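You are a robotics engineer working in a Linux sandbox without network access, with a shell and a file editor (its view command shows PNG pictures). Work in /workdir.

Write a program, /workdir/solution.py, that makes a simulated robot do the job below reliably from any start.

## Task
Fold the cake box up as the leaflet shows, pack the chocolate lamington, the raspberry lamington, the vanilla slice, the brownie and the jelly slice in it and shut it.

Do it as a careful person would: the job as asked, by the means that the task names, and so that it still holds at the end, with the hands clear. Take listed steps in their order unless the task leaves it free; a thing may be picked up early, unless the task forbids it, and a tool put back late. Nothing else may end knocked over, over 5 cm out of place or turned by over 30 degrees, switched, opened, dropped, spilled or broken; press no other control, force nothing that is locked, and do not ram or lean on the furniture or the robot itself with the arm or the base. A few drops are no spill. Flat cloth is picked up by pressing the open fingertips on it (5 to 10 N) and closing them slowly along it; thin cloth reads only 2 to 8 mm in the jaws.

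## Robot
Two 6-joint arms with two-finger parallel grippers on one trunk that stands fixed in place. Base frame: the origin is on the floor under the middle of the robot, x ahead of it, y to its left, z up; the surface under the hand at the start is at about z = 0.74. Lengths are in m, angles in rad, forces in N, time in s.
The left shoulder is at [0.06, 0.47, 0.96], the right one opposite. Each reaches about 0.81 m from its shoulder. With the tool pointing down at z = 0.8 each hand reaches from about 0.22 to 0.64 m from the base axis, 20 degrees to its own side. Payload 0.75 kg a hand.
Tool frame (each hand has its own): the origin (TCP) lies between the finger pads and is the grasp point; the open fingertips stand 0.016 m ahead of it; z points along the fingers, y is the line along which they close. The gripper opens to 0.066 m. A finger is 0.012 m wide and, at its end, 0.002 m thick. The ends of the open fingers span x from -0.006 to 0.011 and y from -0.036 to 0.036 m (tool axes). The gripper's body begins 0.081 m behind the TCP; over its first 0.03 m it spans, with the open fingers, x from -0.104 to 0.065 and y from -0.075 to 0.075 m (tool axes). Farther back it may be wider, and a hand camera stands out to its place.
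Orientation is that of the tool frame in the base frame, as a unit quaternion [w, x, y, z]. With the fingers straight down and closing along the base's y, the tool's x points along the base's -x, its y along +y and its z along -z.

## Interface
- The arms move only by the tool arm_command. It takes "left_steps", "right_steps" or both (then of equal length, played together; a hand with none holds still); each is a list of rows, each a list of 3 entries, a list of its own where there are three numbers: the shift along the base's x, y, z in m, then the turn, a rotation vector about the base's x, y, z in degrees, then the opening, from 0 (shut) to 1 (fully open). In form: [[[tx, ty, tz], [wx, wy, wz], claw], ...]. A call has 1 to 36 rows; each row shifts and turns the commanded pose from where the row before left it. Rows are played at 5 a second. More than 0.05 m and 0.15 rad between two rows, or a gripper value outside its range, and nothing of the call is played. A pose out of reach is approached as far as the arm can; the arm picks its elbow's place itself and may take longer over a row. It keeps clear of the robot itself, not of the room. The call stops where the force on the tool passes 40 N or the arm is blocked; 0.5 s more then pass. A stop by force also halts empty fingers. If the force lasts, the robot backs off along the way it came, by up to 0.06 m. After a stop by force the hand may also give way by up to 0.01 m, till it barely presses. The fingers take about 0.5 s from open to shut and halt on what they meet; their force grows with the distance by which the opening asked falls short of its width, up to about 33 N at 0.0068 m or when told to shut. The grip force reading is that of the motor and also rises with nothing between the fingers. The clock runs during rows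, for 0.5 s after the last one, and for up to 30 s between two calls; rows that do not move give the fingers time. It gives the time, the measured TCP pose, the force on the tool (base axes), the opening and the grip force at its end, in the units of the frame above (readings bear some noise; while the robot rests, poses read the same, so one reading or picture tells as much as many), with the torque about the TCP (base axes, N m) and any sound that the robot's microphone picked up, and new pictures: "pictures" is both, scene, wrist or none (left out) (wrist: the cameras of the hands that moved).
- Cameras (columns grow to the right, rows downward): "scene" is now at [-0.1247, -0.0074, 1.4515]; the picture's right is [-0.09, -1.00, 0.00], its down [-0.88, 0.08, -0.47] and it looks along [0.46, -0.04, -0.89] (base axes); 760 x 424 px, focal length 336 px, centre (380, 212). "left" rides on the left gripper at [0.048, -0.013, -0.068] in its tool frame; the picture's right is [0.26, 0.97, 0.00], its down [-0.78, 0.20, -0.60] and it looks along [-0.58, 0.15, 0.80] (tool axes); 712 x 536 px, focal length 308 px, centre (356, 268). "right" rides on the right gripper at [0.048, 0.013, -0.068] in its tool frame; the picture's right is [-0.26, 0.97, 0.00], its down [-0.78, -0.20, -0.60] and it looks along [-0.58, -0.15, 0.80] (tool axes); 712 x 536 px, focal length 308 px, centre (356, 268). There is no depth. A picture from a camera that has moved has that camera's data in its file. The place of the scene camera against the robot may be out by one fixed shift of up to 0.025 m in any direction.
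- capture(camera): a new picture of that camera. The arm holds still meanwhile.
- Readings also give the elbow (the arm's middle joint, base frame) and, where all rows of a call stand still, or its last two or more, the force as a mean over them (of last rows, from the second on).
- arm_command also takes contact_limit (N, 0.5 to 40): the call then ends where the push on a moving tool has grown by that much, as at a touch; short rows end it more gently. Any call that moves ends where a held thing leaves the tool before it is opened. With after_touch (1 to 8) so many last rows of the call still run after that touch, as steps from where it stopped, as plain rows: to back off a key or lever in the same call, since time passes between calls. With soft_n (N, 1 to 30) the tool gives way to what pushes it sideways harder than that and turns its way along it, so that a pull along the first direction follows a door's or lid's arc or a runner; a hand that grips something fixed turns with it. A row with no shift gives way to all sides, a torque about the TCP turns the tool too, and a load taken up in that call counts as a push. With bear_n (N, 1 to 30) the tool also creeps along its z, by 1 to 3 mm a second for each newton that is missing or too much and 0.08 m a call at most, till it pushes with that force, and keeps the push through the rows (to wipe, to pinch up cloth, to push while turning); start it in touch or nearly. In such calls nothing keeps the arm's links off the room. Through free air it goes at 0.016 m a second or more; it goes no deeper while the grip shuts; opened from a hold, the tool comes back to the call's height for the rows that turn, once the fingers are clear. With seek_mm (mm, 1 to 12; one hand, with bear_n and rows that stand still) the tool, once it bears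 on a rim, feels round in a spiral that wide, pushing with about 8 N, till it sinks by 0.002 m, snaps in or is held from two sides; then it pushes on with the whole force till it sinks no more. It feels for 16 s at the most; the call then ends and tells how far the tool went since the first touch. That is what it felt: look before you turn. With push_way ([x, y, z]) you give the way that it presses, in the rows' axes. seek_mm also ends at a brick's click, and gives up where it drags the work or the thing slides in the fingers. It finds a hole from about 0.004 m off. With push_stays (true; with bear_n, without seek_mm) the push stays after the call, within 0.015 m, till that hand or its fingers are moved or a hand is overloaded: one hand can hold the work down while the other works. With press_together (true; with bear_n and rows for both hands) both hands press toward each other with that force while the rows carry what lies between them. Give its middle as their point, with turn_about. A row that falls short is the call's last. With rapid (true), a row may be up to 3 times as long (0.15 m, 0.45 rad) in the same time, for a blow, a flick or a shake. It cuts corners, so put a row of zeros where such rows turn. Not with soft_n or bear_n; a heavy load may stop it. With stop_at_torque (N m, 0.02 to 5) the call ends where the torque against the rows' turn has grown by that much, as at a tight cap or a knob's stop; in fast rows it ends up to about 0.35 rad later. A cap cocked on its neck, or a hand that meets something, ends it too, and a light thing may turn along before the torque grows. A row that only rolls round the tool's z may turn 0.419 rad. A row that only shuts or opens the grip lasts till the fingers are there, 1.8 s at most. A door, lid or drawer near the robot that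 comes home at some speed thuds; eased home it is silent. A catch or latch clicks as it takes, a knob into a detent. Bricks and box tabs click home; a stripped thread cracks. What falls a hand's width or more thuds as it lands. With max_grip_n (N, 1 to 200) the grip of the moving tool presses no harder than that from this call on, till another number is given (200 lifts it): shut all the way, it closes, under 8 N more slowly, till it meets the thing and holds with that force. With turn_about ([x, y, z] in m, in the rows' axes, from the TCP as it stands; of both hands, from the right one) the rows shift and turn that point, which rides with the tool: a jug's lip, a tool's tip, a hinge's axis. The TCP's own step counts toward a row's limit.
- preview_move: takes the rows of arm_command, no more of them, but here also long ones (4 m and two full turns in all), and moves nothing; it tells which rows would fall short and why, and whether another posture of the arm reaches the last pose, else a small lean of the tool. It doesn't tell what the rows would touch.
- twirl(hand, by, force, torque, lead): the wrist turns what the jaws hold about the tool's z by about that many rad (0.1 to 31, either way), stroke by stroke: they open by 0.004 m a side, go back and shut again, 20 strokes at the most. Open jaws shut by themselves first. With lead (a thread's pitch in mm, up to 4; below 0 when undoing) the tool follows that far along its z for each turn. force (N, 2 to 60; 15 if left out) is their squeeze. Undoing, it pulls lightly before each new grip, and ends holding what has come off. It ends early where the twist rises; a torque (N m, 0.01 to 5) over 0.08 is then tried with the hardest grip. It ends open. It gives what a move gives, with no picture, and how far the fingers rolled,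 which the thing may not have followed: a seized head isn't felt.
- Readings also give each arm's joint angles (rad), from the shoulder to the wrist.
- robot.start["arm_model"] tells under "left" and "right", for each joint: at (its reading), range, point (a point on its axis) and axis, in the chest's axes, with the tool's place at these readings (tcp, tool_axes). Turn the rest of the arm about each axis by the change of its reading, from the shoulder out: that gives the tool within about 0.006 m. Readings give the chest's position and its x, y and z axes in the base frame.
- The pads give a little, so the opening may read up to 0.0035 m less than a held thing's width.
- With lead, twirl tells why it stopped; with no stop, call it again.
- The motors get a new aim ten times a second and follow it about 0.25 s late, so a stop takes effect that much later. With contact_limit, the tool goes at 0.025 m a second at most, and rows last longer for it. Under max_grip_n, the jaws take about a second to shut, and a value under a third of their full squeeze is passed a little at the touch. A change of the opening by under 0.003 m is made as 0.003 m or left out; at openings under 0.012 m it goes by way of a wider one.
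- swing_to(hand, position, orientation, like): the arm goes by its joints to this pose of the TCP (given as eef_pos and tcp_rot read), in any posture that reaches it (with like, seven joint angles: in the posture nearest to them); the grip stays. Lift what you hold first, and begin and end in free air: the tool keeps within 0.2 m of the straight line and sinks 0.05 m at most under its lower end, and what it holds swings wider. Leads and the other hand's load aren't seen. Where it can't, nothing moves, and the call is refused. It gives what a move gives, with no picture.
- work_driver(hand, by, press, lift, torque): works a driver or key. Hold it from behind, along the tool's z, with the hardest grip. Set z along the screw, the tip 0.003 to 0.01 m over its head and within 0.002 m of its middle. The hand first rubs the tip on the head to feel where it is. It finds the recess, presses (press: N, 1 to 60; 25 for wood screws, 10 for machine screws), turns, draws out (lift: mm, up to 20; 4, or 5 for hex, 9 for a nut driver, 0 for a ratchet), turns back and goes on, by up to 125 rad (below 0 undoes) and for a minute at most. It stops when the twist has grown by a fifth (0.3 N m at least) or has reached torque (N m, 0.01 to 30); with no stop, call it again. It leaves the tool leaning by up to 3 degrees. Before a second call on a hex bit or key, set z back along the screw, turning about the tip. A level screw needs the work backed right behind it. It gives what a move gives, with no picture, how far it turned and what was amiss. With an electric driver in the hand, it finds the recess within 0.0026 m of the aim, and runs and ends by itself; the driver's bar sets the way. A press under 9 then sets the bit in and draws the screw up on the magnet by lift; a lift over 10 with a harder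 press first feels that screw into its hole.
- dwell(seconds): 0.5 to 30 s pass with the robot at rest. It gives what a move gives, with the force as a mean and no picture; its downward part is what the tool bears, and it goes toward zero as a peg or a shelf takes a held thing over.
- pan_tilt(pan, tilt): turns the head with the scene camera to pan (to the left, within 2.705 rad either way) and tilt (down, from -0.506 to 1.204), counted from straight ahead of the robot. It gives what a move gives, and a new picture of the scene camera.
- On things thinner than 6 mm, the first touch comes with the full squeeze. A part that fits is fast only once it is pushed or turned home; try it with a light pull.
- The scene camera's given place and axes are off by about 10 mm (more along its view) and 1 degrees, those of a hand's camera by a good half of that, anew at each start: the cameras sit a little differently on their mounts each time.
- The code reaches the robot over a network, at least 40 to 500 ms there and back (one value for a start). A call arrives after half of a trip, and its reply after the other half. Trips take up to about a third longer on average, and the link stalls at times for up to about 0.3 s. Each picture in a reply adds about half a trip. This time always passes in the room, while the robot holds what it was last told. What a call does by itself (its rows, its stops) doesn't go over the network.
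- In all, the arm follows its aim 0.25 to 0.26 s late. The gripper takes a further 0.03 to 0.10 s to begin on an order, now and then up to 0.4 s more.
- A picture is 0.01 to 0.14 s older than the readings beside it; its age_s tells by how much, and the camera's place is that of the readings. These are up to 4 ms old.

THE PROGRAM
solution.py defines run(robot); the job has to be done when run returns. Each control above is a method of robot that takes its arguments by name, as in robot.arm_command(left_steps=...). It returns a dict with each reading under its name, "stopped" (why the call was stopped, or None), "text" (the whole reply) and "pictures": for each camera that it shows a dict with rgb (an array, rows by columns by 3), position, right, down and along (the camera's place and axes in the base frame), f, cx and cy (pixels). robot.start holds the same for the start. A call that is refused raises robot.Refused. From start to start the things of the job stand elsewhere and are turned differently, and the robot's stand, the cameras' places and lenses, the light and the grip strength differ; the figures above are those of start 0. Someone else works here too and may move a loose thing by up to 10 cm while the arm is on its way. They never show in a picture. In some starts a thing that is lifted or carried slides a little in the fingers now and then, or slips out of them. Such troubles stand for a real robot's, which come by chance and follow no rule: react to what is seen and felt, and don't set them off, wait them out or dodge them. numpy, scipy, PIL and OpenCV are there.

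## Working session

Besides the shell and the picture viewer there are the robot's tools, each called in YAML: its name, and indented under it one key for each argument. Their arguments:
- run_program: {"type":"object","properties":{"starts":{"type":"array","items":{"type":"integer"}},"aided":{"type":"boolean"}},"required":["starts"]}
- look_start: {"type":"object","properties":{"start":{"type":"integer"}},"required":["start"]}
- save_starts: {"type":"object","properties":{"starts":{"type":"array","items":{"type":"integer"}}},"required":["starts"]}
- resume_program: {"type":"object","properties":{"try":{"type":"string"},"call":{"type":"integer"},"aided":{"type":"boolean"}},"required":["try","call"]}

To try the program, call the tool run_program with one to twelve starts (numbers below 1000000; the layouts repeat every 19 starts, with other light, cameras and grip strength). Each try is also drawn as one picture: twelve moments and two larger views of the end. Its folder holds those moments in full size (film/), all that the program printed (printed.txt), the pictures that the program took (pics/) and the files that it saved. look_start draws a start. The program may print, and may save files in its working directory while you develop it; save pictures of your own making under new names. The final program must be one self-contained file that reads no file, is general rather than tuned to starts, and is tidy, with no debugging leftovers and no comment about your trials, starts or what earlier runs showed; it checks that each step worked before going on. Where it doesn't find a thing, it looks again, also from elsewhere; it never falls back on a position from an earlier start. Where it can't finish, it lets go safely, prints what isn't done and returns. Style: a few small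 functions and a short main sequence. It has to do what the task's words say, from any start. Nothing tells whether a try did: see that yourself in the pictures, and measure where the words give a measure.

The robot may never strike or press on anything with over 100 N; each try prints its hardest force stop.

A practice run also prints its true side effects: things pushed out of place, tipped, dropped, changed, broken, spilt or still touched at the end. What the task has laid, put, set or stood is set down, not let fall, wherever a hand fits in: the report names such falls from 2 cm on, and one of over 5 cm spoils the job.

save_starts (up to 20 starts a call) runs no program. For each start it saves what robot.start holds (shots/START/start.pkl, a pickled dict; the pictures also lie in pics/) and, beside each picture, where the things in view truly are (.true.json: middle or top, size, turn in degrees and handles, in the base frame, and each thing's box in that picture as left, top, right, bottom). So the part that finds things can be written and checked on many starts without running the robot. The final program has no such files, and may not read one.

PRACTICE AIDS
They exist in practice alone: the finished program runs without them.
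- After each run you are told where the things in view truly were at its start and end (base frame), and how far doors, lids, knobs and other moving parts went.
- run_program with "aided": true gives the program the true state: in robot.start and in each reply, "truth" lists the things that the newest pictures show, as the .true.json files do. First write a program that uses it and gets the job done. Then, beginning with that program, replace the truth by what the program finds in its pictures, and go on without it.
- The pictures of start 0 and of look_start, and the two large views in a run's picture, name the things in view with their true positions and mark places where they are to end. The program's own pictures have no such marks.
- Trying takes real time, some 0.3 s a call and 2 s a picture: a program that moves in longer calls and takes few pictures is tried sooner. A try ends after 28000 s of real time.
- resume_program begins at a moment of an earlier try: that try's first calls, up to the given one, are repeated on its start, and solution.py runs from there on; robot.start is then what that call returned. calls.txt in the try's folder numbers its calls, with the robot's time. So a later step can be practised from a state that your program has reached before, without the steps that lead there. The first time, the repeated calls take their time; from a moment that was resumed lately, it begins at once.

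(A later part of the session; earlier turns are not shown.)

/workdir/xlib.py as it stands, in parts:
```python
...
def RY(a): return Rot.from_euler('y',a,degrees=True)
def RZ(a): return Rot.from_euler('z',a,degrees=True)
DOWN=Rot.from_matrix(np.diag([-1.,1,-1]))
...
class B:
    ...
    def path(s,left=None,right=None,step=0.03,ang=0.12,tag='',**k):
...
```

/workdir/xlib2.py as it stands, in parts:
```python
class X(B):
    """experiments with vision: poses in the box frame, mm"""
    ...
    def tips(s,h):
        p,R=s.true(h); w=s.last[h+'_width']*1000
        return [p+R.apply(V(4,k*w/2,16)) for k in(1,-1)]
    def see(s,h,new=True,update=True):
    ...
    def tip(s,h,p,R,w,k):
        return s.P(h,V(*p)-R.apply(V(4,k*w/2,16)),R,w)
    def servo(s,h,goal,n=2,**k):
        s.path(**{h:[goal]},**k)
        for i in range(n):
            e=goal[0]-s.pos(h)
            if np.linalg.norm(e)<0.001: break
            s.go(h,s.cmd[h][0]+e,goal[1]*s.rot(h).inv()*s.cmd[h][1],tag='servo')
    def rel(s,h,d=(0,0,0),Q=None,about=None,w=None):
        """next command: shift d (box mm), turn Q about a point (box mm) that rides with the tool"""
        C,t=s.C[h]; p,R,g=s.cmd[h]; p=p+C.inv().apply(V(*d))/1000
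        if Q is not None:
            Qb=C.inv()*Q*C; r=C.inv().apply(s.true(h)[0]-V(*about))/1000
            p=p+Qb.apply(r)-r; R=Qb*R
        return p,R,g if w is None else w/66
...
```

```bash
cd /workdir && ls && cat xlib.py xlib2.py exp.py
```

```text
a.png
an1.py
an2.py
an3.py
an4.py
an5.py
b.png
exp.py
fits.pkl
flat_raw.png
kin.py
last.sh
m0.png
m1.png
mk.sh
mont.py
ortho.py
parts.py
pics
rect.py
runs
shots
show_starts.py
solution.py
start0
tipfit.py
vis.py
xlib.py
xlib2.py
import numpy as np, pickle, time
from scipy.spatial.transform import Rotation as Rot
np.set_printoptions(precision=1,suppress=True,linewidth=200)
def quat(q): return Rot.from_quat([q[1],q[2],q[3],q[0]])
def RX(a): return Rot.from_euler('x',a,degrees=True)
def RY(a): return Rot.from_euler('y',a,degrees=True)
def RZ(a): return Rot.from_euler('z',a,degrees=True)
DOWN=Rot.from_matrix(np.diag([-1.,1,-1]))
V=lambda *a: np.array(a,float)
SHORT={'right side':'RS','left side':'LS','front wall':'FW','wall top':'WT','inner wall':'IW','back wall':'BW','lid':'LID','lid flap':'FL','right front ear':'RFE','left front ear':'LFE','right back ear':'RBE','left back ear':'LBE','right lid wing':'RW','left lid wing':'LW'}
class B:
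    def __init__(s,robot):
        s.r=robot; s.last=robot.start; s.n=0
        s.cmd={h:[np.array(s.last[h+'_eef_pos']),quat(s.last[h+'_tcp_rot']),min(1,s.last[h+'_width']/0.066)] for h in('left','right')}
        s.T={}; s.rec=[]; s.upd()
    def upd(s):
        s.seen=[]
        for t in s.last.get('truth',[]): s.T[t['name']]=t; s.seen.append(t['name'])
    def box(s):
        t=s.T['cake box']; return np.array(t['centre'][:2]+[0.74]),RZ(t['yaw'])
    def W(s,x,y,z):
        c,R=s.frame; return c+R.apply(V(x,y,z)/1000)
    def rows(s,h,wps,step,ang):
        p0,R0,g0=s.cmd[h]; rows=[]
        for p,R,g in wps:
            d=np.array(p)-p0; w=(R*R0.inv()).as_rotvec()
            n=int(max(1,np.ceil(np.linalg.norm(d)/step-1e-6),np.ceil(np.linalg.norm(w)/ang)))
            rows+=[[list(d/n),list(np.degrees(w/n)),float(g0+(g-g0)*(i+1)/n)] for i in range(n)]
            p0,R0,g0=np.array(p),R,g
        s.cmd[h]=[p0,R0,g0]
        return rows
    def path(s,left=None,right=None,step=0.03,ang=0.12,tag='',**k):
        rows={h:s.rows(h,w,step,ang) for h,w in(('left',left),('right',right)) if w}
        n=max(len(r) for r in rows.values())
        for h,r in rows.items(): r+=[[[0,0,0],[0,0,0],s.cmd[h][2]]]*(n-len(r))
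        for i in range(0,n,36):
            kk=dict(k)
            if i+36<n: kk.pop('pictures',None)
            s.last=s.r.arm_command(**{h+'_steps':r[i:i+36] for h,r in rows.items()},**kk); s.n+=1
            if s.last['stopped']: break
        s.upd(); s.keep(tag); s.log(tag,list(rows)); return s.last
    def go(s,h,p,R=None,g=None,**k):
        return s.path(**{h:[(p,R if R is not None else s.cmd[h][1],g if g is not None else s.cmd[h][2])]},**k)
    def pos(s,h): return np.array(s.last[h+'_eef_pos'])
    def rot(s,h): return quat(s.last[h+'_tcp_rot'])
    def log(s,tag,hs):
        o=f'{s.n} {tag} '
        for h in hs:
            c,R=getattr(s,'frame',(V(0,0,0),RZ(0)))
            o+=f"{h[0]}: p{R.inv().apply(s.pos(h)-c)*1000} e{R.inv().apply(s.pos(h)-s.cmd[h][0])*1000} F{R.inv().apply(s.last[h+'_force'])} w{s.last[h+'_width']*1000:.1f} "
        t=s.T.get('cake box')
        if t:
            c,R=getattr(s,'frame',(V(0,0,0),RZ(0)))
            o+=f"box{R.inv().apply(np.array(t['centre'])-c)*1000} y{t['yaw']:.0f} t{t['tilt']} "
        o+=' '.join(f"{SHORT[n[9:]]}={s.T[n]['now']:.1f}" for n in s.seen if n[9:] in SHORT and abs(s.T[n]['now'])>0.25)
        for l in s.last['text'].split('\n'):
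            if not l.startswith(('time_s','left_','right_','chest','head pan','left joints allow','right joints allow')): o+=' |'+l[:170]
        if not getattr(s,'quiet',0) or '|' in o: print(o)
    def keep(s,tag):
        d={k:v for k,v in s.last.items()}
        d['tag']=tag; d['cmd']={h:(c[0].copy(),c[1].as_matrix(),c[2]) for h,c in s.cmd.items()}; d['T']=dict(s.T)
        s.rec.append(d)
    def save(s):
        pickle.dump({'start':s.r.start,'rec':s.rec},open('rec.pkl','wb'))
    def cap(s,cam):
        r=s.r.capture(camera=cam); s.n+=1
        s.last={**s.last,**r}; s.upd(); s.keep('cap'); return r
class X(B):
    """experiments with vision: poses in the box frame, mm"""
    def __init__(s,robot):
        super().__init__(robot); s.frame=s.box(); s.M={}; s.C={}; s.k=0
        for h in('left','right'):
            if h in robot.start['pictures']: s.M[h]=mount(robot.start['pictures'][h],h,robot.start[h+'_width']*1000)
            c,R=s.frame; s.C[h]=(R.inv(),-R.inv().apply(c)*1000)
    def ang(s): return {SHORT[n[9:]]:t['now'] for n,t in s.T.items() if n[9:] in SHORT}
    def true(s,h):
        Q,t=s.C[h]; return Q.apply(s.pos(h)*1000)+t,Q*s.rot(h)
    def tips(s,h):
        p,R=s.true(h); w=s.last[h+'_width']*1000
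        return [p+R.apply(V(4,k*w/2,16)) for k in(1,-1)]
    def see(s,h,new=True,update=True):
        if new: s.cap(h)
        pic=s.last['pictures'][h]
        if h not in s.M: s.M[h]=mount(pic,h,s.last[h+'_width']*1000)
        mR,mt=s.M[h]; p,R=s.true(h); R=R.as_matrix()
        cam,x,q=fit(cardness(pic['rgb']),(R@mR,p+R@mt,pic['f'],V(pic['cx'],pic['cy'])),s.ang())
        cv2.imwrite(f'see_{s.n:03d}.png',draw(pic['rgb'],cam,s.ang()))
        Rt=cam[0]@mR.T; pt=cam[1]-Rt@mt; Q=Rot.from_matrix(Rt)*s.rot(h).inv()
        old=s.C[h]; s.C[h]=(Q,pt-Q.apply(s.pos(h)*1000))
        print('  see',h[0],'tips',*s.tips(h),'z',Rt[:,2].round(2).tolist(),q[0],round(q[1],2))
        if not update: s.C[h]=old
    def P(s,h,p,R,w):
        Q,t=s.C[h]; return Q.inv().apply(V(*p)-t)/1000,Q.inv()*R,w/66
    def tip(s,h,p,R,w,k):
        return s.P(h,V(*p)-R.apply(V(4,k*w/2,16)),R,w)
    def servo(s,h,goal,n=2,**k):
        s.path(**{h:[goal]},**k)
        for i in range(n):
            e=goal[0]-s.pos(h)
            if np.linalg.norm(e)<0.001: break
            s.go(h,s.cmd[h][0]+e,goal[1]*s.rot(h).inv()*s.cmd[h][1],tag='servo')
    def rel(s,h,d=(0,0,0),Q=None,about=None,w=None):
        """next command: shift d (box mm), turn Q about a point (box mm) that rides with the tool"""
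        C,t=s.C[h]; p,R,g=s.cmd[h]; p=p+C.inv().apply(V(*d))/1000
        if Q is not None:
            Qb=C.inv()*Q*C; r=C.inv().apply(s.true(h)[0]-V(*about))/1000
            p=p+Qb.apply(r)-r; R=Qb*R
        return p,R,g if w is None else w/66
    def log(s,tag,hs):
        o=f'{s.n} {tag} '
        for h in hs:
            Q=s.C[h][0] if hasattr(s,'C') else RZ(0)
            a,b=s.tips(h)
            o+=f"{h[0]}: {a} {b} e{Q.apply(s.pos(h)-s.cmd[h][0])*1000} F{np.round(Q.apply(s.last[h+'_force'])).astype(int)} w{s.last[h+'_width']*1000:.1f} g{s.last[h+'_grasp_force']:.0f} "
        t=s.T.get('cake box'); c,R=s.frame
        o+=f"box{np.round(R.inv().apply(np.array(t['centre'])-c)*1000).astype(int)} y{t['yaw']:.0f} t{t['tilt']} "
        o+=' '.join(f"{SHORT[n[9:]]}={s.T[n]['now']:.1f}" for n in s.seen if n[9:] in SHORT and abs(s.T[n]['now'])>0.9)
        for l in s.last['text'].split('\n'):
            if not l.startswith(('time_s','left_','right_','chest','head pan','left joints allow','right joints allow','stops so far')): o+=' |'+l[:170]
        if not getattr(s,'quiet',0) or '|' in o: print(o)
def run(robot):
    b=X(robot); h='left'
    def Rt(a): return RY(a)*RZ(-90)*DOWN   # +y finger is the far one (+x)
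    for tilt,press,mode in((2,14,'pos'),(2,16,'force')):
        b.quiet=1
        b.path(left=[b.tip(h,(150,0,60),Rt(tilt),66,1)]); b.see(h)
        b.servo(h,b.tip(h,(148,0,10),Rt(tilt),66,1)); b.see(h)
        b.servo(h,b.tip(h,(147,0,5),Rt(tilt),66,1)); b.quiet=0
        b.path(left=[b.rel(h,(0,0,-press))],step=.004,tag='press')
        if mode=='pos':
            b.path(left=[b.rel(h,w=60)],tag='close'); b.path(left=[b.rel(h,w=56)],tag='close'); b.see(h)
        else:
            b.path(left=[b.rel(h,w=0)],tag='close',max_grip_n=12); b.see(h)
        for i in range(3):
            b.path(left=[b.rel(h,(0,0,0),RY(-4),b.tips(h)[1],w=(53 if i else 56) if mode=='pos' else 0)],ang=.04,tag='tilt')
        b.see(h)
        for i in range(3):
            b.path(left=[b.rel(h,(0,0,0),RY(-10),b.tips(h)[1])],ang=.06,tag='tilt')
        b.path(left=[b.rel(h,w=66)],tag='open')
        b.path(left=[b.rel(h,(0,0,50),w=66)],tag='up')
```

```bash
cd /workdir && cat vis.py kin.py mk.sh last.sh mont.py; ls runs | tail; ls runs/011_start16
```

```text
import numpy as np, cv2
from scipy.spatial.transform import Rotation as Rot
from scipy.ndimage import map_coordinates
def rect(x0,x1,y0,y1): return [(x0,y0),(x1,y0),(x1,y1),(x0,y1)]
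def mirror(P): return [(-x,y) for x,y in P][::-1]
def sym(P): return P+mirror(P)
def make():
    side=rect(91.5,144.5,-93,93)
    fe=[(94,-93),(94,-152),(131,-152),(143,-134),(143,-93)]
    be=[(x,-y) for x,y in fe][::-1]
    wing=[(87,153),(97,157),(108,166),(119,182),(129,204),(129,310),(87,327)]
    return dict(
     base=(None,None,None,rect(-91.5,91.5,-96.5,96.5)),
     RS=('base',(91.5,0),(0,-1),side), LS=('base',(-91.5,0),(0,1),mirror(side)),
     RFE=('RS',(0,-93),(-1,0),fe), LFE=('LS',(0,-93),(-1,0),mirror(fe)),
     RBE=('RS',(0,93),(1,0),be), LBE=('LS',(0,93),(1,0),mirror(be)),
     FW=('base',(0,-96.5),(-1,0),rect(-91.5,91.5,-149.5,-96.5)),
     WT=('FW',(0,-149.5),(-1,0),rect(-88.5,88.5,-156.5,-149.5)),
     IW=('WT',(0,-156.5),(-1,0),sym([(32,-205.7),(34,-208.7),(66,-208.7),(68,-205.7),(86.5,-205.7),(88.5,-156.5)])),
     BW=('base',(0,96.5),(1,0),rect(-91.5,91.5,96.5,150)),
     LID=('BW',(0,150),(1,0),rect(-87,87,150,333)),
     FL=('LID',(0,333),(1,0),sym([(78,333),(67,377)])),
     RW=('LID',(87,0),(0,-1),wing), LW=('LID',(-87,0),(0,1),mirror(wing)))
PANELS=make()
def frames(ang):
    F={}
    for n,(par,pt,ax,_) in PANELS.items():
        if par is None: F[n]=(np.eye(3),np.array([0,0,1.5])); continue
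        Q=Rot.from_rotvec(np.radians(ang.get(n,0))*np.array([*ax,0.])).as_matrix(); p=np.array([*pt,0.])
        R,t=F[par]; F[n]=(R@Q,t+R@(p-Q@p))
    return F
def samples(step=6):
    out=[]
    for n,(_,_,_,P) in PANELS.items():
        P=np.array(P,float)
        for a,b in zip(P,np.roll(P,-1,0)):
            L=np.linalg.norm(b-a); k=int(L//step)
            for u in (np.arange(k)+.5)/max(k,1):
                for z in(-1.5,1.5): out.append((list(PANELS).index(n),*(a+u*(b-a)),z,*((b-a)/L),0))
    return np.array(out)
S=samples()
def points(ang,S):
    F=frames(ang); R=np.array([F[n][0] for n in PANELS])[S[:,0].astype(int)]; t=np.array([F[n][1] for n in PANELS])[S[:,0].astype(int)]
    return np.einsum('nij,nj->ni',R,S[:,1:4])+t,np.einsum('nij,nj->ni',R,S[:,4:7])
def project(cam,P):
    R,t,f,c=cam; d=(P-t)@R
    return c+f*d[...,:2]/np.maximum(d[...,2:],1)-0.5,d[...,2]
def clip(cam,P,near=15):
    z=(P-cam[1])@cam[0][:,2]; o=[]
    for i in range(len(P)):
        j=(i+1)%len(P)
        if z[i]>near: o.append(P[i])
        if (z[i]>near)!=(z[j]>near): o.append(P[i]+(P[j]-P[i])*(near-z[i])/(z[j]-z[i]))
    return np.array(o)
def silhouette(cam,ang,shape):
    M=np.zeros(shape,np.uint8); F=frames(ang)
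    for n,(_,_,_,P) in PANELS.items():
        for z in(-1.5,0,1.5):
            Q=clip(cam,np.c_[P,np.full(len(P),z)]@F[n][0].T+F[n][1])
            if len(Q)>2: cv2.fillPoly(M,[np.round(project(cam,Q)[0]*16).astype(np.int32)],1,shift=4)
    return M
def cardness(rgb):
    im=cv2.GaussianBlur(rgb.astype(np.float32),(0,0),0.8)+1
    a=np.log(im[...,0]/im[...,1]); b=np.log(im[...,1]/im[...,2]); v=im.mean(2)
    g=(a<-0.06)&(b>0.0)&(v>50); k=(a>0.03)&(a<0.35)&(b>0.15)&(b<0.5)&(v>80)
    a0,a1=np.median(a[g]),np.median(a[k]); v1=np.median(v[k])
    c=np.clip((a-a0)/(a1-a0)*2-1,-1,1)
    c[(c>0)&(b<0.13)]=0; c[v<0.42*v1]=0
    return c
def moved(cam,x):
    R,t,f,c=cam; return (Rot.from_rotvec(x[:3]).as_matrix()@R,t+x[3:6],f,c)
def fit(C,cam0,ang,sig=(0.08,10),ranges=(40,40,25,25,15,10,6,4,4)):
    x=np.zeros(6); H,Wd=C.shape
    for rg in ranges:
        cam=moved(cam0,x); P,T=points(ang,S); uv,z=project(cam,P); t=project(cam,P+T*.5)[0]-uv
        n=np.c_[t[:,1],-t[:,0]]/np.linalg.norm(t,axis=1)[:,None]
        M=silhouette(cam,ang,C.shape)
        at=lambda I,p,o=0: map_coordinates(I,[p[...,1],p[...,0]],order=o,mode='nearest')
        a,b=at(M,uv+1.2*n).astype(int),at(M,uv-1.2*n).astype(int)
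        n*=np.where(a>b,-1,1)[:,None]
        ok=(a!=b)&(z>20)&(uv>3).all(1)&(uv<[Wd-4,H-4]).all(1)&(at(M,uv+4*n)==0)
        uv,n,P=uv[ok],n[ok],P[ok]
        w=max(3,rg//4); s=np.arange(-rg-w,rg+w+1)
        prof=at(C,uv[:,None]+s[None,:,None]*n[:,None],1); cs=np.c_[np.zeros(len(uv)),np.cumsum(prof,1)]
        i=np.arange(w,len(s)-w); sc=np.minimum(cs[:,i]-cs[:,i-w],cs[:,i+1]-cs[:,i+1+w])/w
        gr=((cs[:,i]-cs[:,i-w])+(cs[:,i+1]-cs[:,i+1+w]))/(2*w)
        j=(np.where(sc>0.4,gr,-1)-0.1*np.abs(s[i])/rg).argmax(1); r=np.arange(len(j)); good=sc[r,j]>0.4
        k=i[j]; d=s[k]+0.5*(cs[r,k+3]-cs[r,k-2])
        uv,n,P,d=uv[good],n[good],P[good],d[good]
        J=np.stack([((project(moved(cam0,x+e),P)[0]-uv)*n).sum(1)/e.sum() for e in np.diag([1e-4]*3+[.01]*3)],1)
        Pi=np.diag([sig[0]**-2]*3+[sig[1]**-2]*3); dx=np.zeros(6)
        for _ in range(6):
            res=d-J@dx; c=max(1,rg/6); wt=1/(1+(res/c)**2)/c**2/4
            dx=np.linalg.solve(J.T@(J*wt[:,None])+Pi,J.T@(wt*d)-Pi@x)
        x+=dx
    return moved(cam0,x),x,(len(d),np.median(np.abs(res)))
def camera(pic,centre,yaw):
    Q=Rot.from_euler('z',yaw,degrees=True).as_matrix()
    R=Rot.from_matrix(np.c_[pic['right'],pic['down'],pic['along']]).as_matrix()
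    return (Q.T@R,Q.T@(np.array(pic['position'])-centre)*1000,pic['f'],np.array([pic['cx'],pic['cy']]))
def draw(rgb,cam,ang):
    im=np.ascontiguousarray(rgb[...,::-1]); F=frames(ang)
    for n,(_,_,_,P) in PANELS.items():
        Q=clip(cam,np.c_[P,np.full(len(P),1.5)]@F[n][0].T+F[n][1])
        if len(Q)>2: cv2.polylines(im,[np.round(project(cam,Q)[0]*16).astype(np.int32)],True,(255,0,255),1,cv2.LINE_AA,shift=4)
    return im
def finger_lines(w):
    o=[]
    for s in(1,-1):
        n=np.array([8.9,s*w/2,16]); f=np.array([-.8,s*w/2,16]); no=n+[0,s*2.45,0]; d1=np.array([-.352,s*.095,-1]); d2=np.array([.213,s*.4,-1])
        for a,b,ins,k in((n+(f-n)*.2,n+(f-n)*.8,[0,0,-1],6),(f+d1*3,f+d1*40,[1,0,0],10),(no+d2*3,no+d2*22,[-1,0,0],10)):
            for u in np.linspace(0,1,k): o.append((a+u*(b-a),(b-a)/np.linalg.norm(b-a),ins))
    return [np.array(x,float) for x in zip(*o)]
def mount(pic,h,w):
    s=1 if h=='left' else -1
    R=Rot.from_matrix([[s*0.2562,-0.776,-0.5763],[0.9666,s*0.2056,s*0.153],[0,-0.5963,0.8028]]).as_matrix(); t0=np.array([47.5,-12.5*s,-67.7])
    L=finger_lines(w); I=cv2.GaussianBlur(pic['rgb'].astype(np.float32).mean(2),(0,0),.7); c=np.array([pic['cx'],pic['cy']])
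    at=lambda I,p: map_coordinates(I,[p[...,1],p[...,0]],order=1,mode='nearest')
    def geo(R,t):
        cam=(R,t[...,None,:],pic['f'],c); uv=project(cam,L[0])[0]; T=project(cam,L[0]+L[1]*.1)[0]-uv
        n=np.stack([T[...,1],-T[...,0]],-1); n/=np.linalg.norm(n,axis=-1,keepdims=True)
        return uv,-n*np.sign(((project(cam,L[0]+L[2]*.1)[0]-uv)*n).sum(-1))[...,None]
    k=np.arange(-16,16.1,2); T=t0+np.stack(np.meshgrid(k,k,k),-1).reshape(-1,3)
    uv,n=geo(R,T); B=cv2.GaussianBlur(np.clip(I,60,100),(0,0),3)
    x=np.r_[0,0,0,T[(at(B,uv+6*n)-at(B,uv-6*n)).sum(1).argmax()]-t0]
    from scipy.optimize import least_squares
    mv=lambda x:(Rot.from_rotvec(x[:3]).as_matrix()@R,t0+x[3:])
    for rg in(10,4):
        uv,n=geo(*mv(x)); s=np.arange(-rg,rg+.1,.25); P=uv[:,None]+s[:,None]*n[:,None]
        G=at(I,P+n[:,None])-at(I,P-n[:,None]); j=G.argmax(1); r=np.arange(len(j)); e=P[r,j]; ok=G[r,j]>15
        x=least_squares(lambda x:np.r_[((geo(*mv(x))[0]-e)*n).sum(1)*ok,x[:3]/.01,x[3:]/12],x,loss='soft_l1',x_scale=[.01]*3+[1]*3).x
    return mv(x)
import numpy as np
from scipy.spatial.transform import Rotation as Rot
J6=[0,1,3,4,5,6]
def quat(q): return Rot.from_quat([q[1],q[2],q[3],q[0]])
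class Kin:
    def __init__(s,start,h):
        m=start['arm_model'][h]; c=np.array(start['chest position'])
        s.at=np.array(m['at'])[J6]; s.pt=np.array(m['point'])[J6]+c; s.ax=np.array(m['axis'])[J6]; s.ax/=np.linalg.norm(s.ax,axis=1)[:,None]
        s.p0=np.array(m['tcp'])+c; s.R0=Rot.from_matrix(np.array(m['tool_axes']).T).as_matrix(); s.range=np.array(m['range'])[J6]
    def fk(s,q):
        R=np.eye(3); t=np.zeros(3); A=[];P=[]
        for i in range(6):
            A.append(R@s.ax[i]); P.append(R@s.pt[i]+t)
            Q=Rot.from_rotvec(s.ax[i]*(q[i]-s.at[i])).as_matrix()
            t=t+R@(s.pt[i]-Q@s.pt[i]); R=R@Q
        p=R@s.p0+t; A=np.array(A);P=np.array(P)
        return p,R@s.R0,np.vstack([np.cross(A,p-P).T,A.T])
    def ik(s,p,R,q):
        q=np.array(q,float)
        for _ in range(30):
            p1,R1,J=s.fk(q); e=np.r_[p-p1,Rot.from_matrix(R@R1.T).as_rotvec()]
            if np.abs(e).max()<1e-6: break
            q+=np.linalg.solve(J.T@J+1e-5*np.eye(6),J.T@e)
        return q
cat xlib.py vis.py xlib2.py exp.py > solution.py; python3 -c "import solution"
#!/bin/bash
# last.sh cam from to cols scale : montage of the newest run's pictures
P=$(ls -d runs/* | sort | tail -1)/pics
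python3 mont.py a.png ${4:-2} 1 ${5:-1} $(ls $P/*$1*.png | sed -n "$2,$3p")
import sys,numpy as np,cv2
# usage: mont.py out cols rot scale files...
out,cols,rot,sc=sys.argv[1],int(sys.argv[2]),int(sys.argv[3]),float(sys.argv[4])
ims=[]
for f in sys.argv[5:]:
    im=cv2.imread(f)
    if rot and 'scene' not in f: im=im[::-1,::-1].copy()
    im=cv2.resize(im,None,fx=sc,fy=sc,interpolation=cv2.INTER_CUBIC if sc>1 else cv2.INTER_AREA)
    cv2.putText(im,f.split('/')[-1],(5,18),0,0.6,(0,255,255),2); ims.append(im)
H=max(i.shape[0] for i in ims);W=max(i.shape[1] for i in ims)
ims=[cv2.copyMakeBorder(i,0,H-i.shape[0],0,W-i.shape[1],0) for i in ims]
while len(ims)%cols: ims.append(ims[0]*0)
cv2.imwrite(out,np.vstack([np.hstack(ims[i:i+cols]) for i in range(0,len(ims),cols)]))
003_start14
004_start14
005_start14
006_start14
007_start16
008_start14
008_start35
009_start16
010_start16
011_start16
calls.txt
film
film.png
pics
printed.txt
see_002.png
see_006.png
see_013.png
see_017.png
see_024.png
see_028.png
see_034.png
see_038.png
solution.py
```

View /workdir/start0/pics/000_scene.png

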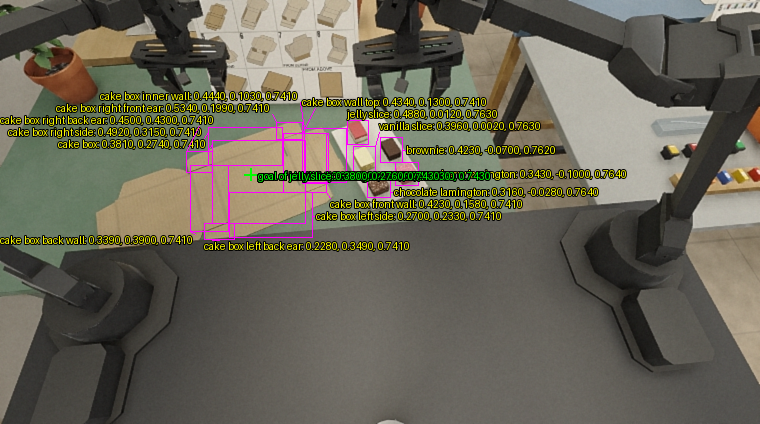

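```bash
cd /workdir && cat > exp.py <<'E'
def run(robot):
    b=X(robot); h='left'
    def Rt(a): return RY(a)*RZ(-90)*DOWN   # +y finger is the far one (+x)
    for edge,y,grip,press in((129,250,10,14),(144.5,0,10,14)):
        b.quiet=1; tilt=2
        b.path(left=[b.tip(h,(edge+5,y,60),Rt(tilt),66,1)]); b.see(h)
        b.servo(h,b.tip(h,(edge+3.5,y,10),Rt(tilt),66,1)); b.see(h)
        b.servo(h,b.tip(h,(edge+2.5,y,5),Rt(tilt),66,1)); b.quiet=0
        b.path(left=[b.rel(h,(0,0,-press))],step=.004,tag='press')
        b.path(left=[b.rel(h,w=0)],tag='close',max_grip_n=grip)
        b.path(left=[b.rel(h,(0,0,0),RY(-25),b.tips(h)[1],w=0)],ang=.12,tag='tilt')
        b.see(h)
        b.path(left=[b.rel(h,(0,0,0),RY(-20),b.tips(h)[1])],ang=.12,tag='tilt')
        b.see(h)
        b.path(left=[b.rel(h,w=66)],tag='open')
        b.path(left=[b.rel(h,(-20,0,50),w=66)],tag='up')
        b.see(h)
E
sh mk.sh
```

```text
(no output)
```

run_program:
  starts: [16]
  aided: true

```text
start 16: the program ran to its end; ended at 52 s after 36 calls; force stops 1, the hardest at 57 N; side effects: none; picture: runs/012_start16/film.png
truly, at the start (base frame, m): cake box middle [0.343, 0.17, 0.741], turned 9.0 degrees; chocolate lamington middle [0.384, -0.314, 0.764], turned -17.0 degrees; cake box inside top [0.343, 0.171, 0.743], turned 9.0 degrees; raspberry lamington middle [0.458, -0.336, 0.764], turned -17.0 degrees; vanilla slice middle [0.408, -0.232, 0.763], turned -17.0 degrees; brownie middle [0.482, -0.255, 0.762], turned -17.0 degrees; jelly slice middle [0.456, -0.153, 0.763], turned -17.0 degrees; cake box front wall middle [0.363, 0.048, 0.741], turned to -0.0 degrees (shut 90.0, open 0.0); cake box wall top middle [0.368, 0.018, 0.741], turned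 to -0.0 degrees (shut 90.0, open 0.0); cake board middle [0.445, -0.243, 0.745], turned -17.0 degrees; cake box inner wall middle [0.372, -0.011, 0.741], turned to -0.0 degrees (shut 90.0, open 0.0); cake box left front ear middle [0.246, 0.03, 0.741], turned to -0.0 degrees (shut 90.0, open 0.0); cake box right front ear middle [0.479, 0.068, 0.741], turned to -0.0 degrees (shut 90.0, open 0.0); cake box left side middle [0.227, 0.151, 0.741], turned to 0.0 degrees (shut 90.0, open 0.0); cake box right side middle [0.46, 0.189, 0.741], turned to 0.0 degrees (shut 90.0, open 0.0); cake box back wall middle [0.324, 0.291, 0.741], turned to -0.0 degrees (shut 90.0, open 0.0)
truly, at the end (base frame, m): cake box middle [0.368, 0.168, 0.742], turned 10.0 degrees; chocolate lamington middle [0.384, -0.314, 0.764], turned -17.0 degrees; cake box inside top [0.368, 0.17, 0.743], turned 10.0 degrees; raspberry lamington middle [0.458, -0.336, 0.764], turned -17.0 degrees; vanilla slice middle [0.408, -0.232, 0.763], turned -17.0 degrees; brownie middle [0.482, -0.255, 0.762], turned -17.0 degrees; jelly slice middle [0.456, -0.153, 0.763], turned -17.0 degrees; cake box right side middle [0.485, 0.188, 0.742], turned to 0.1 degrees (shut 90.0, open 0.0); cake box right front ear middle [0.506, 0.068, 0.742], turned to 0.0 degrees (shut 90.0, open 0.0); cake box back wall middle [0.347, 0.289, 0.741], turned to -0.0 degrees (shut 90.0, open 0.0); cake box front wall middle [0.39, 0.047, 0.742], turned to 0.0 degrees (shut 90.0, open 0.0); cake box wall top middle [0.395, 0.017, 0.742], turned to 0.0 degrees (shut 90.0, open 0.0); cake box left side middle [0.252, 0.148, 0.742], turned to 0.0 degrees (shut 90.0, open 0.0); cake box inner wall middle [0.4, -0.012, 0.742], turned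 to -0.0 degrees (shut 90.0, open 0.0); leaflet middle [0.664, 0.236, 0.873], turned -101.0 degrees; cake box left back ear middle [0.231, 0.268, 0.742], turned to 0.0 degrees (shut 90.0, open 0.0)
truly, parts that move: cake box front wall turns from 90 (shut) to 0 (open) degrees: -0 at the start, -0 to -0 on the way, 0 at the end; cake box wall top turns from 90 (shut) to 0 (open) degrees: -0 at the start, -0 to -0 on the way, 0 at the end; cake box inner wall turns from 90 (shut) to 0 (open) degrees: -0 at the start, -0 to -0 on the way, -0 at the end; cake box left front ear turns from 90 (shut) to 0 (open) degrees: -0 at the start, -0 to -0 on the way, -0 at the end; cake box right front ear turns from 90 (shut) to 0 (open) degrees: -0 at the start, -0 to -0 on the way, 0 at the end; cake box left side turns from 90 (shut) to 0 (open) degrees: 0 at the start, 0 to 0 on the way, 0 at the end; cake box right side turns from 90 (shut) to 0 (open) degrees: 0 at the start, 0 to 0.1 on the way, 0.1 at the end; cake box back wall turns from 90 (shut) to 0 (open) degrees: -0 at the start, -0 to -0 on the way, -0 at the end
  see l tips [126.3 251.1  74.6] [ 60.8 254.8  82.1] z [-0.11, 0.02, -0.99] 142 0.3
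  see l tips [136.  245.5   4.2] [ 70.  244.3   7.1] z [-0.04, 0.03, -1.0] 67 0.75
10 press l: [133.6 249.9   4.8] [ 67.6 250.1   6.2] e[-3.6  0.9 16. ] F[-6  3 29] w66.1 g0 box[0 0 2] y9 t0 
11 close l: [130.2 249.6   4.8] [ 69.5 249.8   6.1] e[-4.2  0.7 15.9] F[-7  2 32] w60.7 g9 box[2 0 2] y9 t0 
12 tilt l: [132.8 249.6  11.9] [ 66.8 250.4   8.2] e[3.8 1.  9. ] F[-3  1  3] w66.1 g0 box[3 0 2] y9 t0  |stopped in row 3 (left hand): the force on the tool passed its limit at 57 N (the readings are from after the stop); the commanded pose is now the measured one
  see l tips [128.9 249.7  10.1] [ 62.8 250.    7.7] z [0.04, 0.0, -1.0] 71 0.78
14 tilt l: [114.6 248.5  21.2] [ 79.2 248.3  10.7] e[ 8.9 -0.5  5.2] F[ 1  0 -2] w36.9 g0 box[11  4  2] y9 t0  |left hand out of reach, approached as far as the arm can: row 3 (row 3: the arm can't take that pose from this posture; short by 0.003 m and 0.087 rad)
  see l tips [108.6 253.7  19.8] [ 73.4 253.2   8.7] z [0.3, 0.04, -0.95] 68 0.45
16 open l: [125.5 253.2  27.8] [ 63.5 252.1   7.4] e[12.1 -1.3  8.7] F[2 0 4] w65.2 g0 box[9 3 2] y9 t0 
17 up l: [101.6 253.3  70.6] [ 38.5 252.7  51.8] e[ 8.  -1.   2.4] F[ 3 -1 -5] w65.9 g0 box[9 3 2] y9 t0 
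  see l tips [101.1 251.5  67. ] [ 38.3 252.4  46.9] z [0.31, -0.0, -0.95] 114 0.37
  see l tips [162.6   5.9  66.9] [105.9   8.5 100.4] z [-0.51, -0.02, -0.86] 96 0.23
  see l tips [147.6   3.9   2.2] [81.5  4.1  3.9] z [-0.02, 0.05, -1.0] 60 0.17
28 press l: [147.9  -2.3   2.2] [81.9 -0.5  3.4] e[11.9  5.1 13.4] F[-7  9 22] w66.1 g1 box[10  0  1] y9 t0 
29 close l: [146.5  -3.9   2.2] [83.6 -2.1  3.5] e[12.1  3.5 13.5] F[-4  7 19] w63.0 g9 box[12 -1  1] y9 t0 
30 tilt l: [128.9 -13.2  23.6] [ 86.4 -11.5   4.6] e[ 7.2 -5.6 11.4] F[-2 -1 11] w46.6 g0 box[22 -9  1] y10 t0 
  see l tips [124.   -2.7  22.5] [82.3 -0.9  1.7] z [0.45, 0.01, -0.9] 51 0.07
32 tilt l: [103.    5.4  14.6] [100.    5.6  11.5] e[10.1  1.2  6. ] F[1 2 2] w4.3 g0 box[28 -7  2] y10 t0 
  see l tips [106.7   5.4  20.5] [103.9   5.4  17.3] z [0.75, 0.02, -0.67] 9 0.02
34 open l: [132.7   3.5  51. ] [90.7  4.5  2.3] e[16.1  0.1 13.9] F[ 0  0 12] w64.3 g0 box[28 -7  1] y10 t0 
35 up l: [106.8   5.8  81.6] [62.4  8.2 33. ] e[ 9.3  2.9 -5.3] F[ 2 -4 -5] w65.9 g0 box[24 -6  2] y10 t0 
  see l tips [107.7   5.8  82.3] [63.4  7.8 33.6] z [0.74, 0.04, -0.67] 43 0.13
```

```bash
cd /workdir && cat runs/011_start16/printed.txt | cut -c1-220; cat runs/010_start16/printed.txt | cut -c1-260 | tail -30
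```

```text
  see l tips [148.5   5.5  63.1] [82.8  9.9 69.6] z [-0.09, 0.05, -0.99] 74 0.17
  see l tips [148.   -0.2   9.1] [82.  -0.6 11.9] z [-0.04, 0.01, -1.0] 67 0.22
10 press l: [149.8  -1.2   2.5] [83.7 -1.2  3.9] e[-0.7  0.  13.2] F[-2  3 14] w66.1 g0 box[0 0 1] y9 t0 
11 close l: [146.3  -2.3   2.6] [85.6 -1.9  4. ] e[-1.5 -0.8 13.3] F[-2  2 16] w60.7 g2 box[ 2 -1  1] y9 t0 
12 close l: [145.1  -2.4   2.7] [87.7 -2.3  4. ] e[-1.  -1.2 13.3] F[-5  6 13] w57.4 g6 box[ 3 -1  1] y9 t0 
  see l tips [143.2  -2.    3. ] [85.8 -1.8  4.2] z [-0.02, -0.0, -1.0] 59 0.2
14 tilt l: [142.6  -3.8   7.2] [86.3 -3.2  4.6] e[-1.  -2.8 13.6] F[-1  1 17] w56.3 g2 box[ 4 -2  1] y9 t0 
15 tilt l: [140.3  -5.1  11.8] [86.9 -4.4  5.4] e[-1.7 -4.  14.3] F[-3  1 19] w53.8 g2 box[ 5 -3  1] y9 t0 
16 tilt l: [139.3  -6.4  15.6] [86.6 -5.4  5.5] e[-2.2 -5.1 14.5] F[-4  1 18] w53.6 g1 box[ 6 -3  1] y9 t0 
  see l tips [138.2  -1.7  15.3] [85.7 -1.1  4.5] z [0.2, 0.01, -0.98] 62 0.17
18 tilt l: [133.5  -4.1  24.3] [84.1 -3.7  4.4] e[-4.2 -7.8 14.3] F[-4 -1 18] w53.3 g0 box[ 8 -5  1] y10 t0 
19 tilt l: [128.9  -5.2  30.7] [84.2 -5.1  2.7] e[-4.4 -8.9 12.5] F[-2 -2 10] w52.7 g0 box[14 -8  1] y10 t0 
20 tilt l: [125.2  -2.3  35.6] [85.7 -2.7  0.4] e[-2.5 -6.4 10.3] F[-2 -2  6] w52.9 g0 box[18 -9  1] y11 t0 
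21 open l: [133.7  -2.6  44. ] [85.9 -3.2  0.3] e[ 1.6 -6.7 14.3] F[ 1  0 12] w64.8 g0 box[19 -9  1] y11 t0 
22 up l: [130.4   5.   74.8] [80.6  5.9 31.3] e[-2.4  1.2 -4.8] F[ 3 -4 -5] w66.1 g0 box[16 -7  2] y11 t0 
  see l tips [131.9   1.9  62.7] [66.   4.8 67.8] z [-0.08, -0.02, -1.0] 68 0.15
  see l tips [152.3  -0.   10.4] [86.2 -0.2 12.2] z [-0.03, 0.0, -1.0] 55 0.19
32 press l: [148.1  -1.2   1.3] [82.1 -0.5  3.6] e[ 0.8 -0.7 18.5] F[-9  9 26] w66.1 g0 box[18 -8  1] y11 t0 
33 close l: [146.1  -2.8   1.6] [83.9 -2.   3.5] e[ 0.7 -2.3 18.6] F[-6  6 24] w62.3 g12 box[20 -9  1] y11 t0 
  see l tips [143.2  -0.6   1.9] [80.9  0.2  3.9] z [-0.03, -0.0, -1.0] 62 0.17
35 tilt l: [143.5  -2.3   6.8] [82.  -1.6  4.5] e[ 1.4 -3.9 19.3] F[-2  4 25] w61.6 g10 box[21 -9  1] y11 t0 RS=5.6
36 tilt l: [142.2  -3.   11.6] [81.4 -2.   5.1] e[ 0.6 -4.5 19.9] F[-2  3 24] w61.2 g11 box[21 -9  1] y11 t0 RS=10.5
37 tilt l: [127.8  -6.4  12.7] [87.8 -5.6  5.4] e[-3.2 -7.9 18.4] F[-5  2 22] w40.7 g2 box[ 27 -12   1] y10 t0 
  see l tips [121.7  -1.1  11. ] [81.8 -0.8  3.3] z [0.19, 0.0, -0.98] 44 0.12
39 tilt l: [99.1 -3.6  4.4] [95.9 -3.5  3.1] e[ -6.5 -10.8  11.5] F[-4 -2 10] w3.4 g0 box[ 41 -12   1] y8 t0 
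40 tilt l: [102.1   4.9   1.2] [102.1   4.9   1.2] e[-1.7 -2.5  8.6] F[-1 -1  3] w0.0 g24 box[46 -6  2] y7 t0 
41 tilt l: [104.1   6.8  -0.2] [104.1   6.8  -0.2] e[ 0.4 -0.8  7.3] F[1 0 1] w0.0 g24 box[47 -5  2] y7 t0 
42 open l: [146.6   5.9  41.6] [100.6   4.6  -1.6] e[19.3 -2.1 27. ] F[ 5  1 21] w63.2 g0 box[45 -5  1] y6 t0 
43 up l: [126.8  11.3  58.7] [76.3 11.6 16.1] e[-2.1  3.7 -5.2] F[ 3 -4 -4] w66.1 g0 box[28 -2  2] y8 t0 
12 close l: [146.1   0.2   1.9] [86.4 -0.9  4.9] e[-1.   0.3  9.5] F[ 0  2 11] w59.8 g0 box[0 0 1] y9 t0 
  see l tips [146.4  -0.1   1.3] [86.7 -1.   4.4] z [-0.05, -0.01, -1.0] 58 0.19
14 tilt l: [143.8  -1.4   5.1] [87.5 -1.4  4.7] e[-1.7 -0.6  9.4] F[ 1 -1 14] w56.3 g2 box[1 0 1] y9 t0 
  see l tips [143.2  -0.5   5.4] [86.9 -0.7  4.8] z [0.01, 0.0, -1.0] 60 0.19
16 tilt l: [141.1  -2.    9.6] [87.1 -1.8  5.2] e[-2.7 -1.8  9.8] F[-1 -1 16] w54.2 g2 box[ 2 -1  1] y9 t0 
  see l tips [140.7  -0.4   9.6] [86.7 -0.3  5. ] z [0.08, 0.01, -1.0] 60 0.2
18 tilt l: [138.7  -2.2  13.7] [87.8 -1.9  5.3] e[-3.1 -3.6 10. ] F[-2  0 14] w51.5 g2 box[ 4 -2  1] y9 t0 
  see l tips [137.7  -0.6  13.7] [86.9 -0.3  5.2] z [0.17, 0.01, -0.99] 53 0.21
20 tilt l: [134.3  -2.9  22.6] [86.1 -2.8  5.6] e[-4.  -6.  10.3] F[-2 -2 15] w51.1 g0 box[ 6 -4  1] y9 t0 
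21 tilt l: [130.3  -2.8  29.1] [86.1 -3.2  4.1] e[-4.1 -6.1  8.8] F[-1 -3  8] w50.8 g0 box[12 -6  1] y10 t0 
22 tilt l: [128.4   2.   34.5] [89.1  1.6  2.2] e[-1.  -1.3  6.9] F[ 0 -1  4] w50.9 g0 box[16 -6  1] y11 t0 
  see l tips [127.6   1.1  39.1] [90.5  1.3  4.3] z [0.68, 0.01, -0.73] 50 0.1
24 up l: [131.5   4.6  81.1] [83.1  6.1 36.1] e[-3.2  2.5 -6.3] F[ 3 -3 -4] w66.1 g0 box[15 -4  2] y11 t0 
  see l tips [134.6   0.5  57.4] [70.2  3.2 71.7] z [-0.22, -0.03, -0.98] 80 0.16
  see l tips [153.1  -1.1   9.1] [87.4 -1.2 16.9] z [-0.12, 0.0, -0.99] 56 0.17
34 press l: [148.4  -0.8   0.8] [83.1 -1.   8.4] e[-0.6  1.4  8.4] F[-3  3  8] w65.7 g0 box[15 -4  2] y11 t0 
  see l tips [148.1   0.6   1.7] [82.9  0.1  9.1] z [-0.11, -0.0, -0.99] 46 0.11
36 close l: [144.9   0.6   1.8] [87.9  0.2  8. ] e[0.2 1.5 8. ] F[-1  1  7] w57.4 g0 box[15 -4  2] y11 t0 
  see l tips [145.    0.3   2. ] [88.  -0.1  8.5] z [-0.11, -0.0, -0.99] 59 0.19
38 tilt l: [144.9  -0.4   2.3] [90.6 -0.9  5.1] e[1.5 0.8 4.5] F[ 5 -5  6] w54.4 g0 box[15 -4  1] y11 t0 
  see l tips [145.1   0.1   1.9] [90.7 -0.5  4.7] z [-0.05, -0.0, -1.0] 51 0.19
40 tilt l: [141.8  -0.5   6.6] [90.3 -0.9  5.4] e[-0.4  0.2  5.3] F[ 4 -4  7] w51.5 g0 box[15 -4  1] y11 t0 RS=1.1
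  see l tips [141.9   0.2   6.6] [90.4 -0.3  5.3] z [0.03, 0.01, -1.0] 60 0.18
42 tilt l: [141.2  -0.4  10.3] [89.7 -0.7  5.7] e[-1.  -0.3  5.6] F[ 3 -3  9] w51.7 g1 box[15 -4  1] y11 t0 RS=1.1
  see l tips [141.5   0.6  10.6] [90.   0.   5.8] z [0.09, 0.02, -1.0] 61 0.18
44 tilt l: [137.2  -1.   20.2] [87.5 -1.2  6.6] e[-3.6 -1.8  6.3] F[ 0 -3 12] w51.5 g0 box[15 -4  1] y11 t0 RS=1.1
45 tilt l: [133.2  -2.8  28.3] [87.  -2.9  6. ] e[-4.5 -3.4  5.8] F[ 1 -3  4] w51.3 g0 box[18 -6  1] y11 t0 RS=1.1
46 tilt l: [133.2   1.9  35.6] [91.3  1.2  5.7] e[0.  1.  5.5] F[ 0 -1  2] w51.5 g0 box[22 -7  2] y12 t0 RS=1.1
  see l tips [135.7   3.7  39.3] [95.5  3.1  7. ] z [0.63, 0.04, -0.78] 41 0.14
48 up l: [139.2   3.1  83.1] [87.8  3.9 41.6] e[-2.4  0.8 -5.5] F[ 2 -4 -3] w66.1 g0 box[19 -6  2] y12 t0 
```

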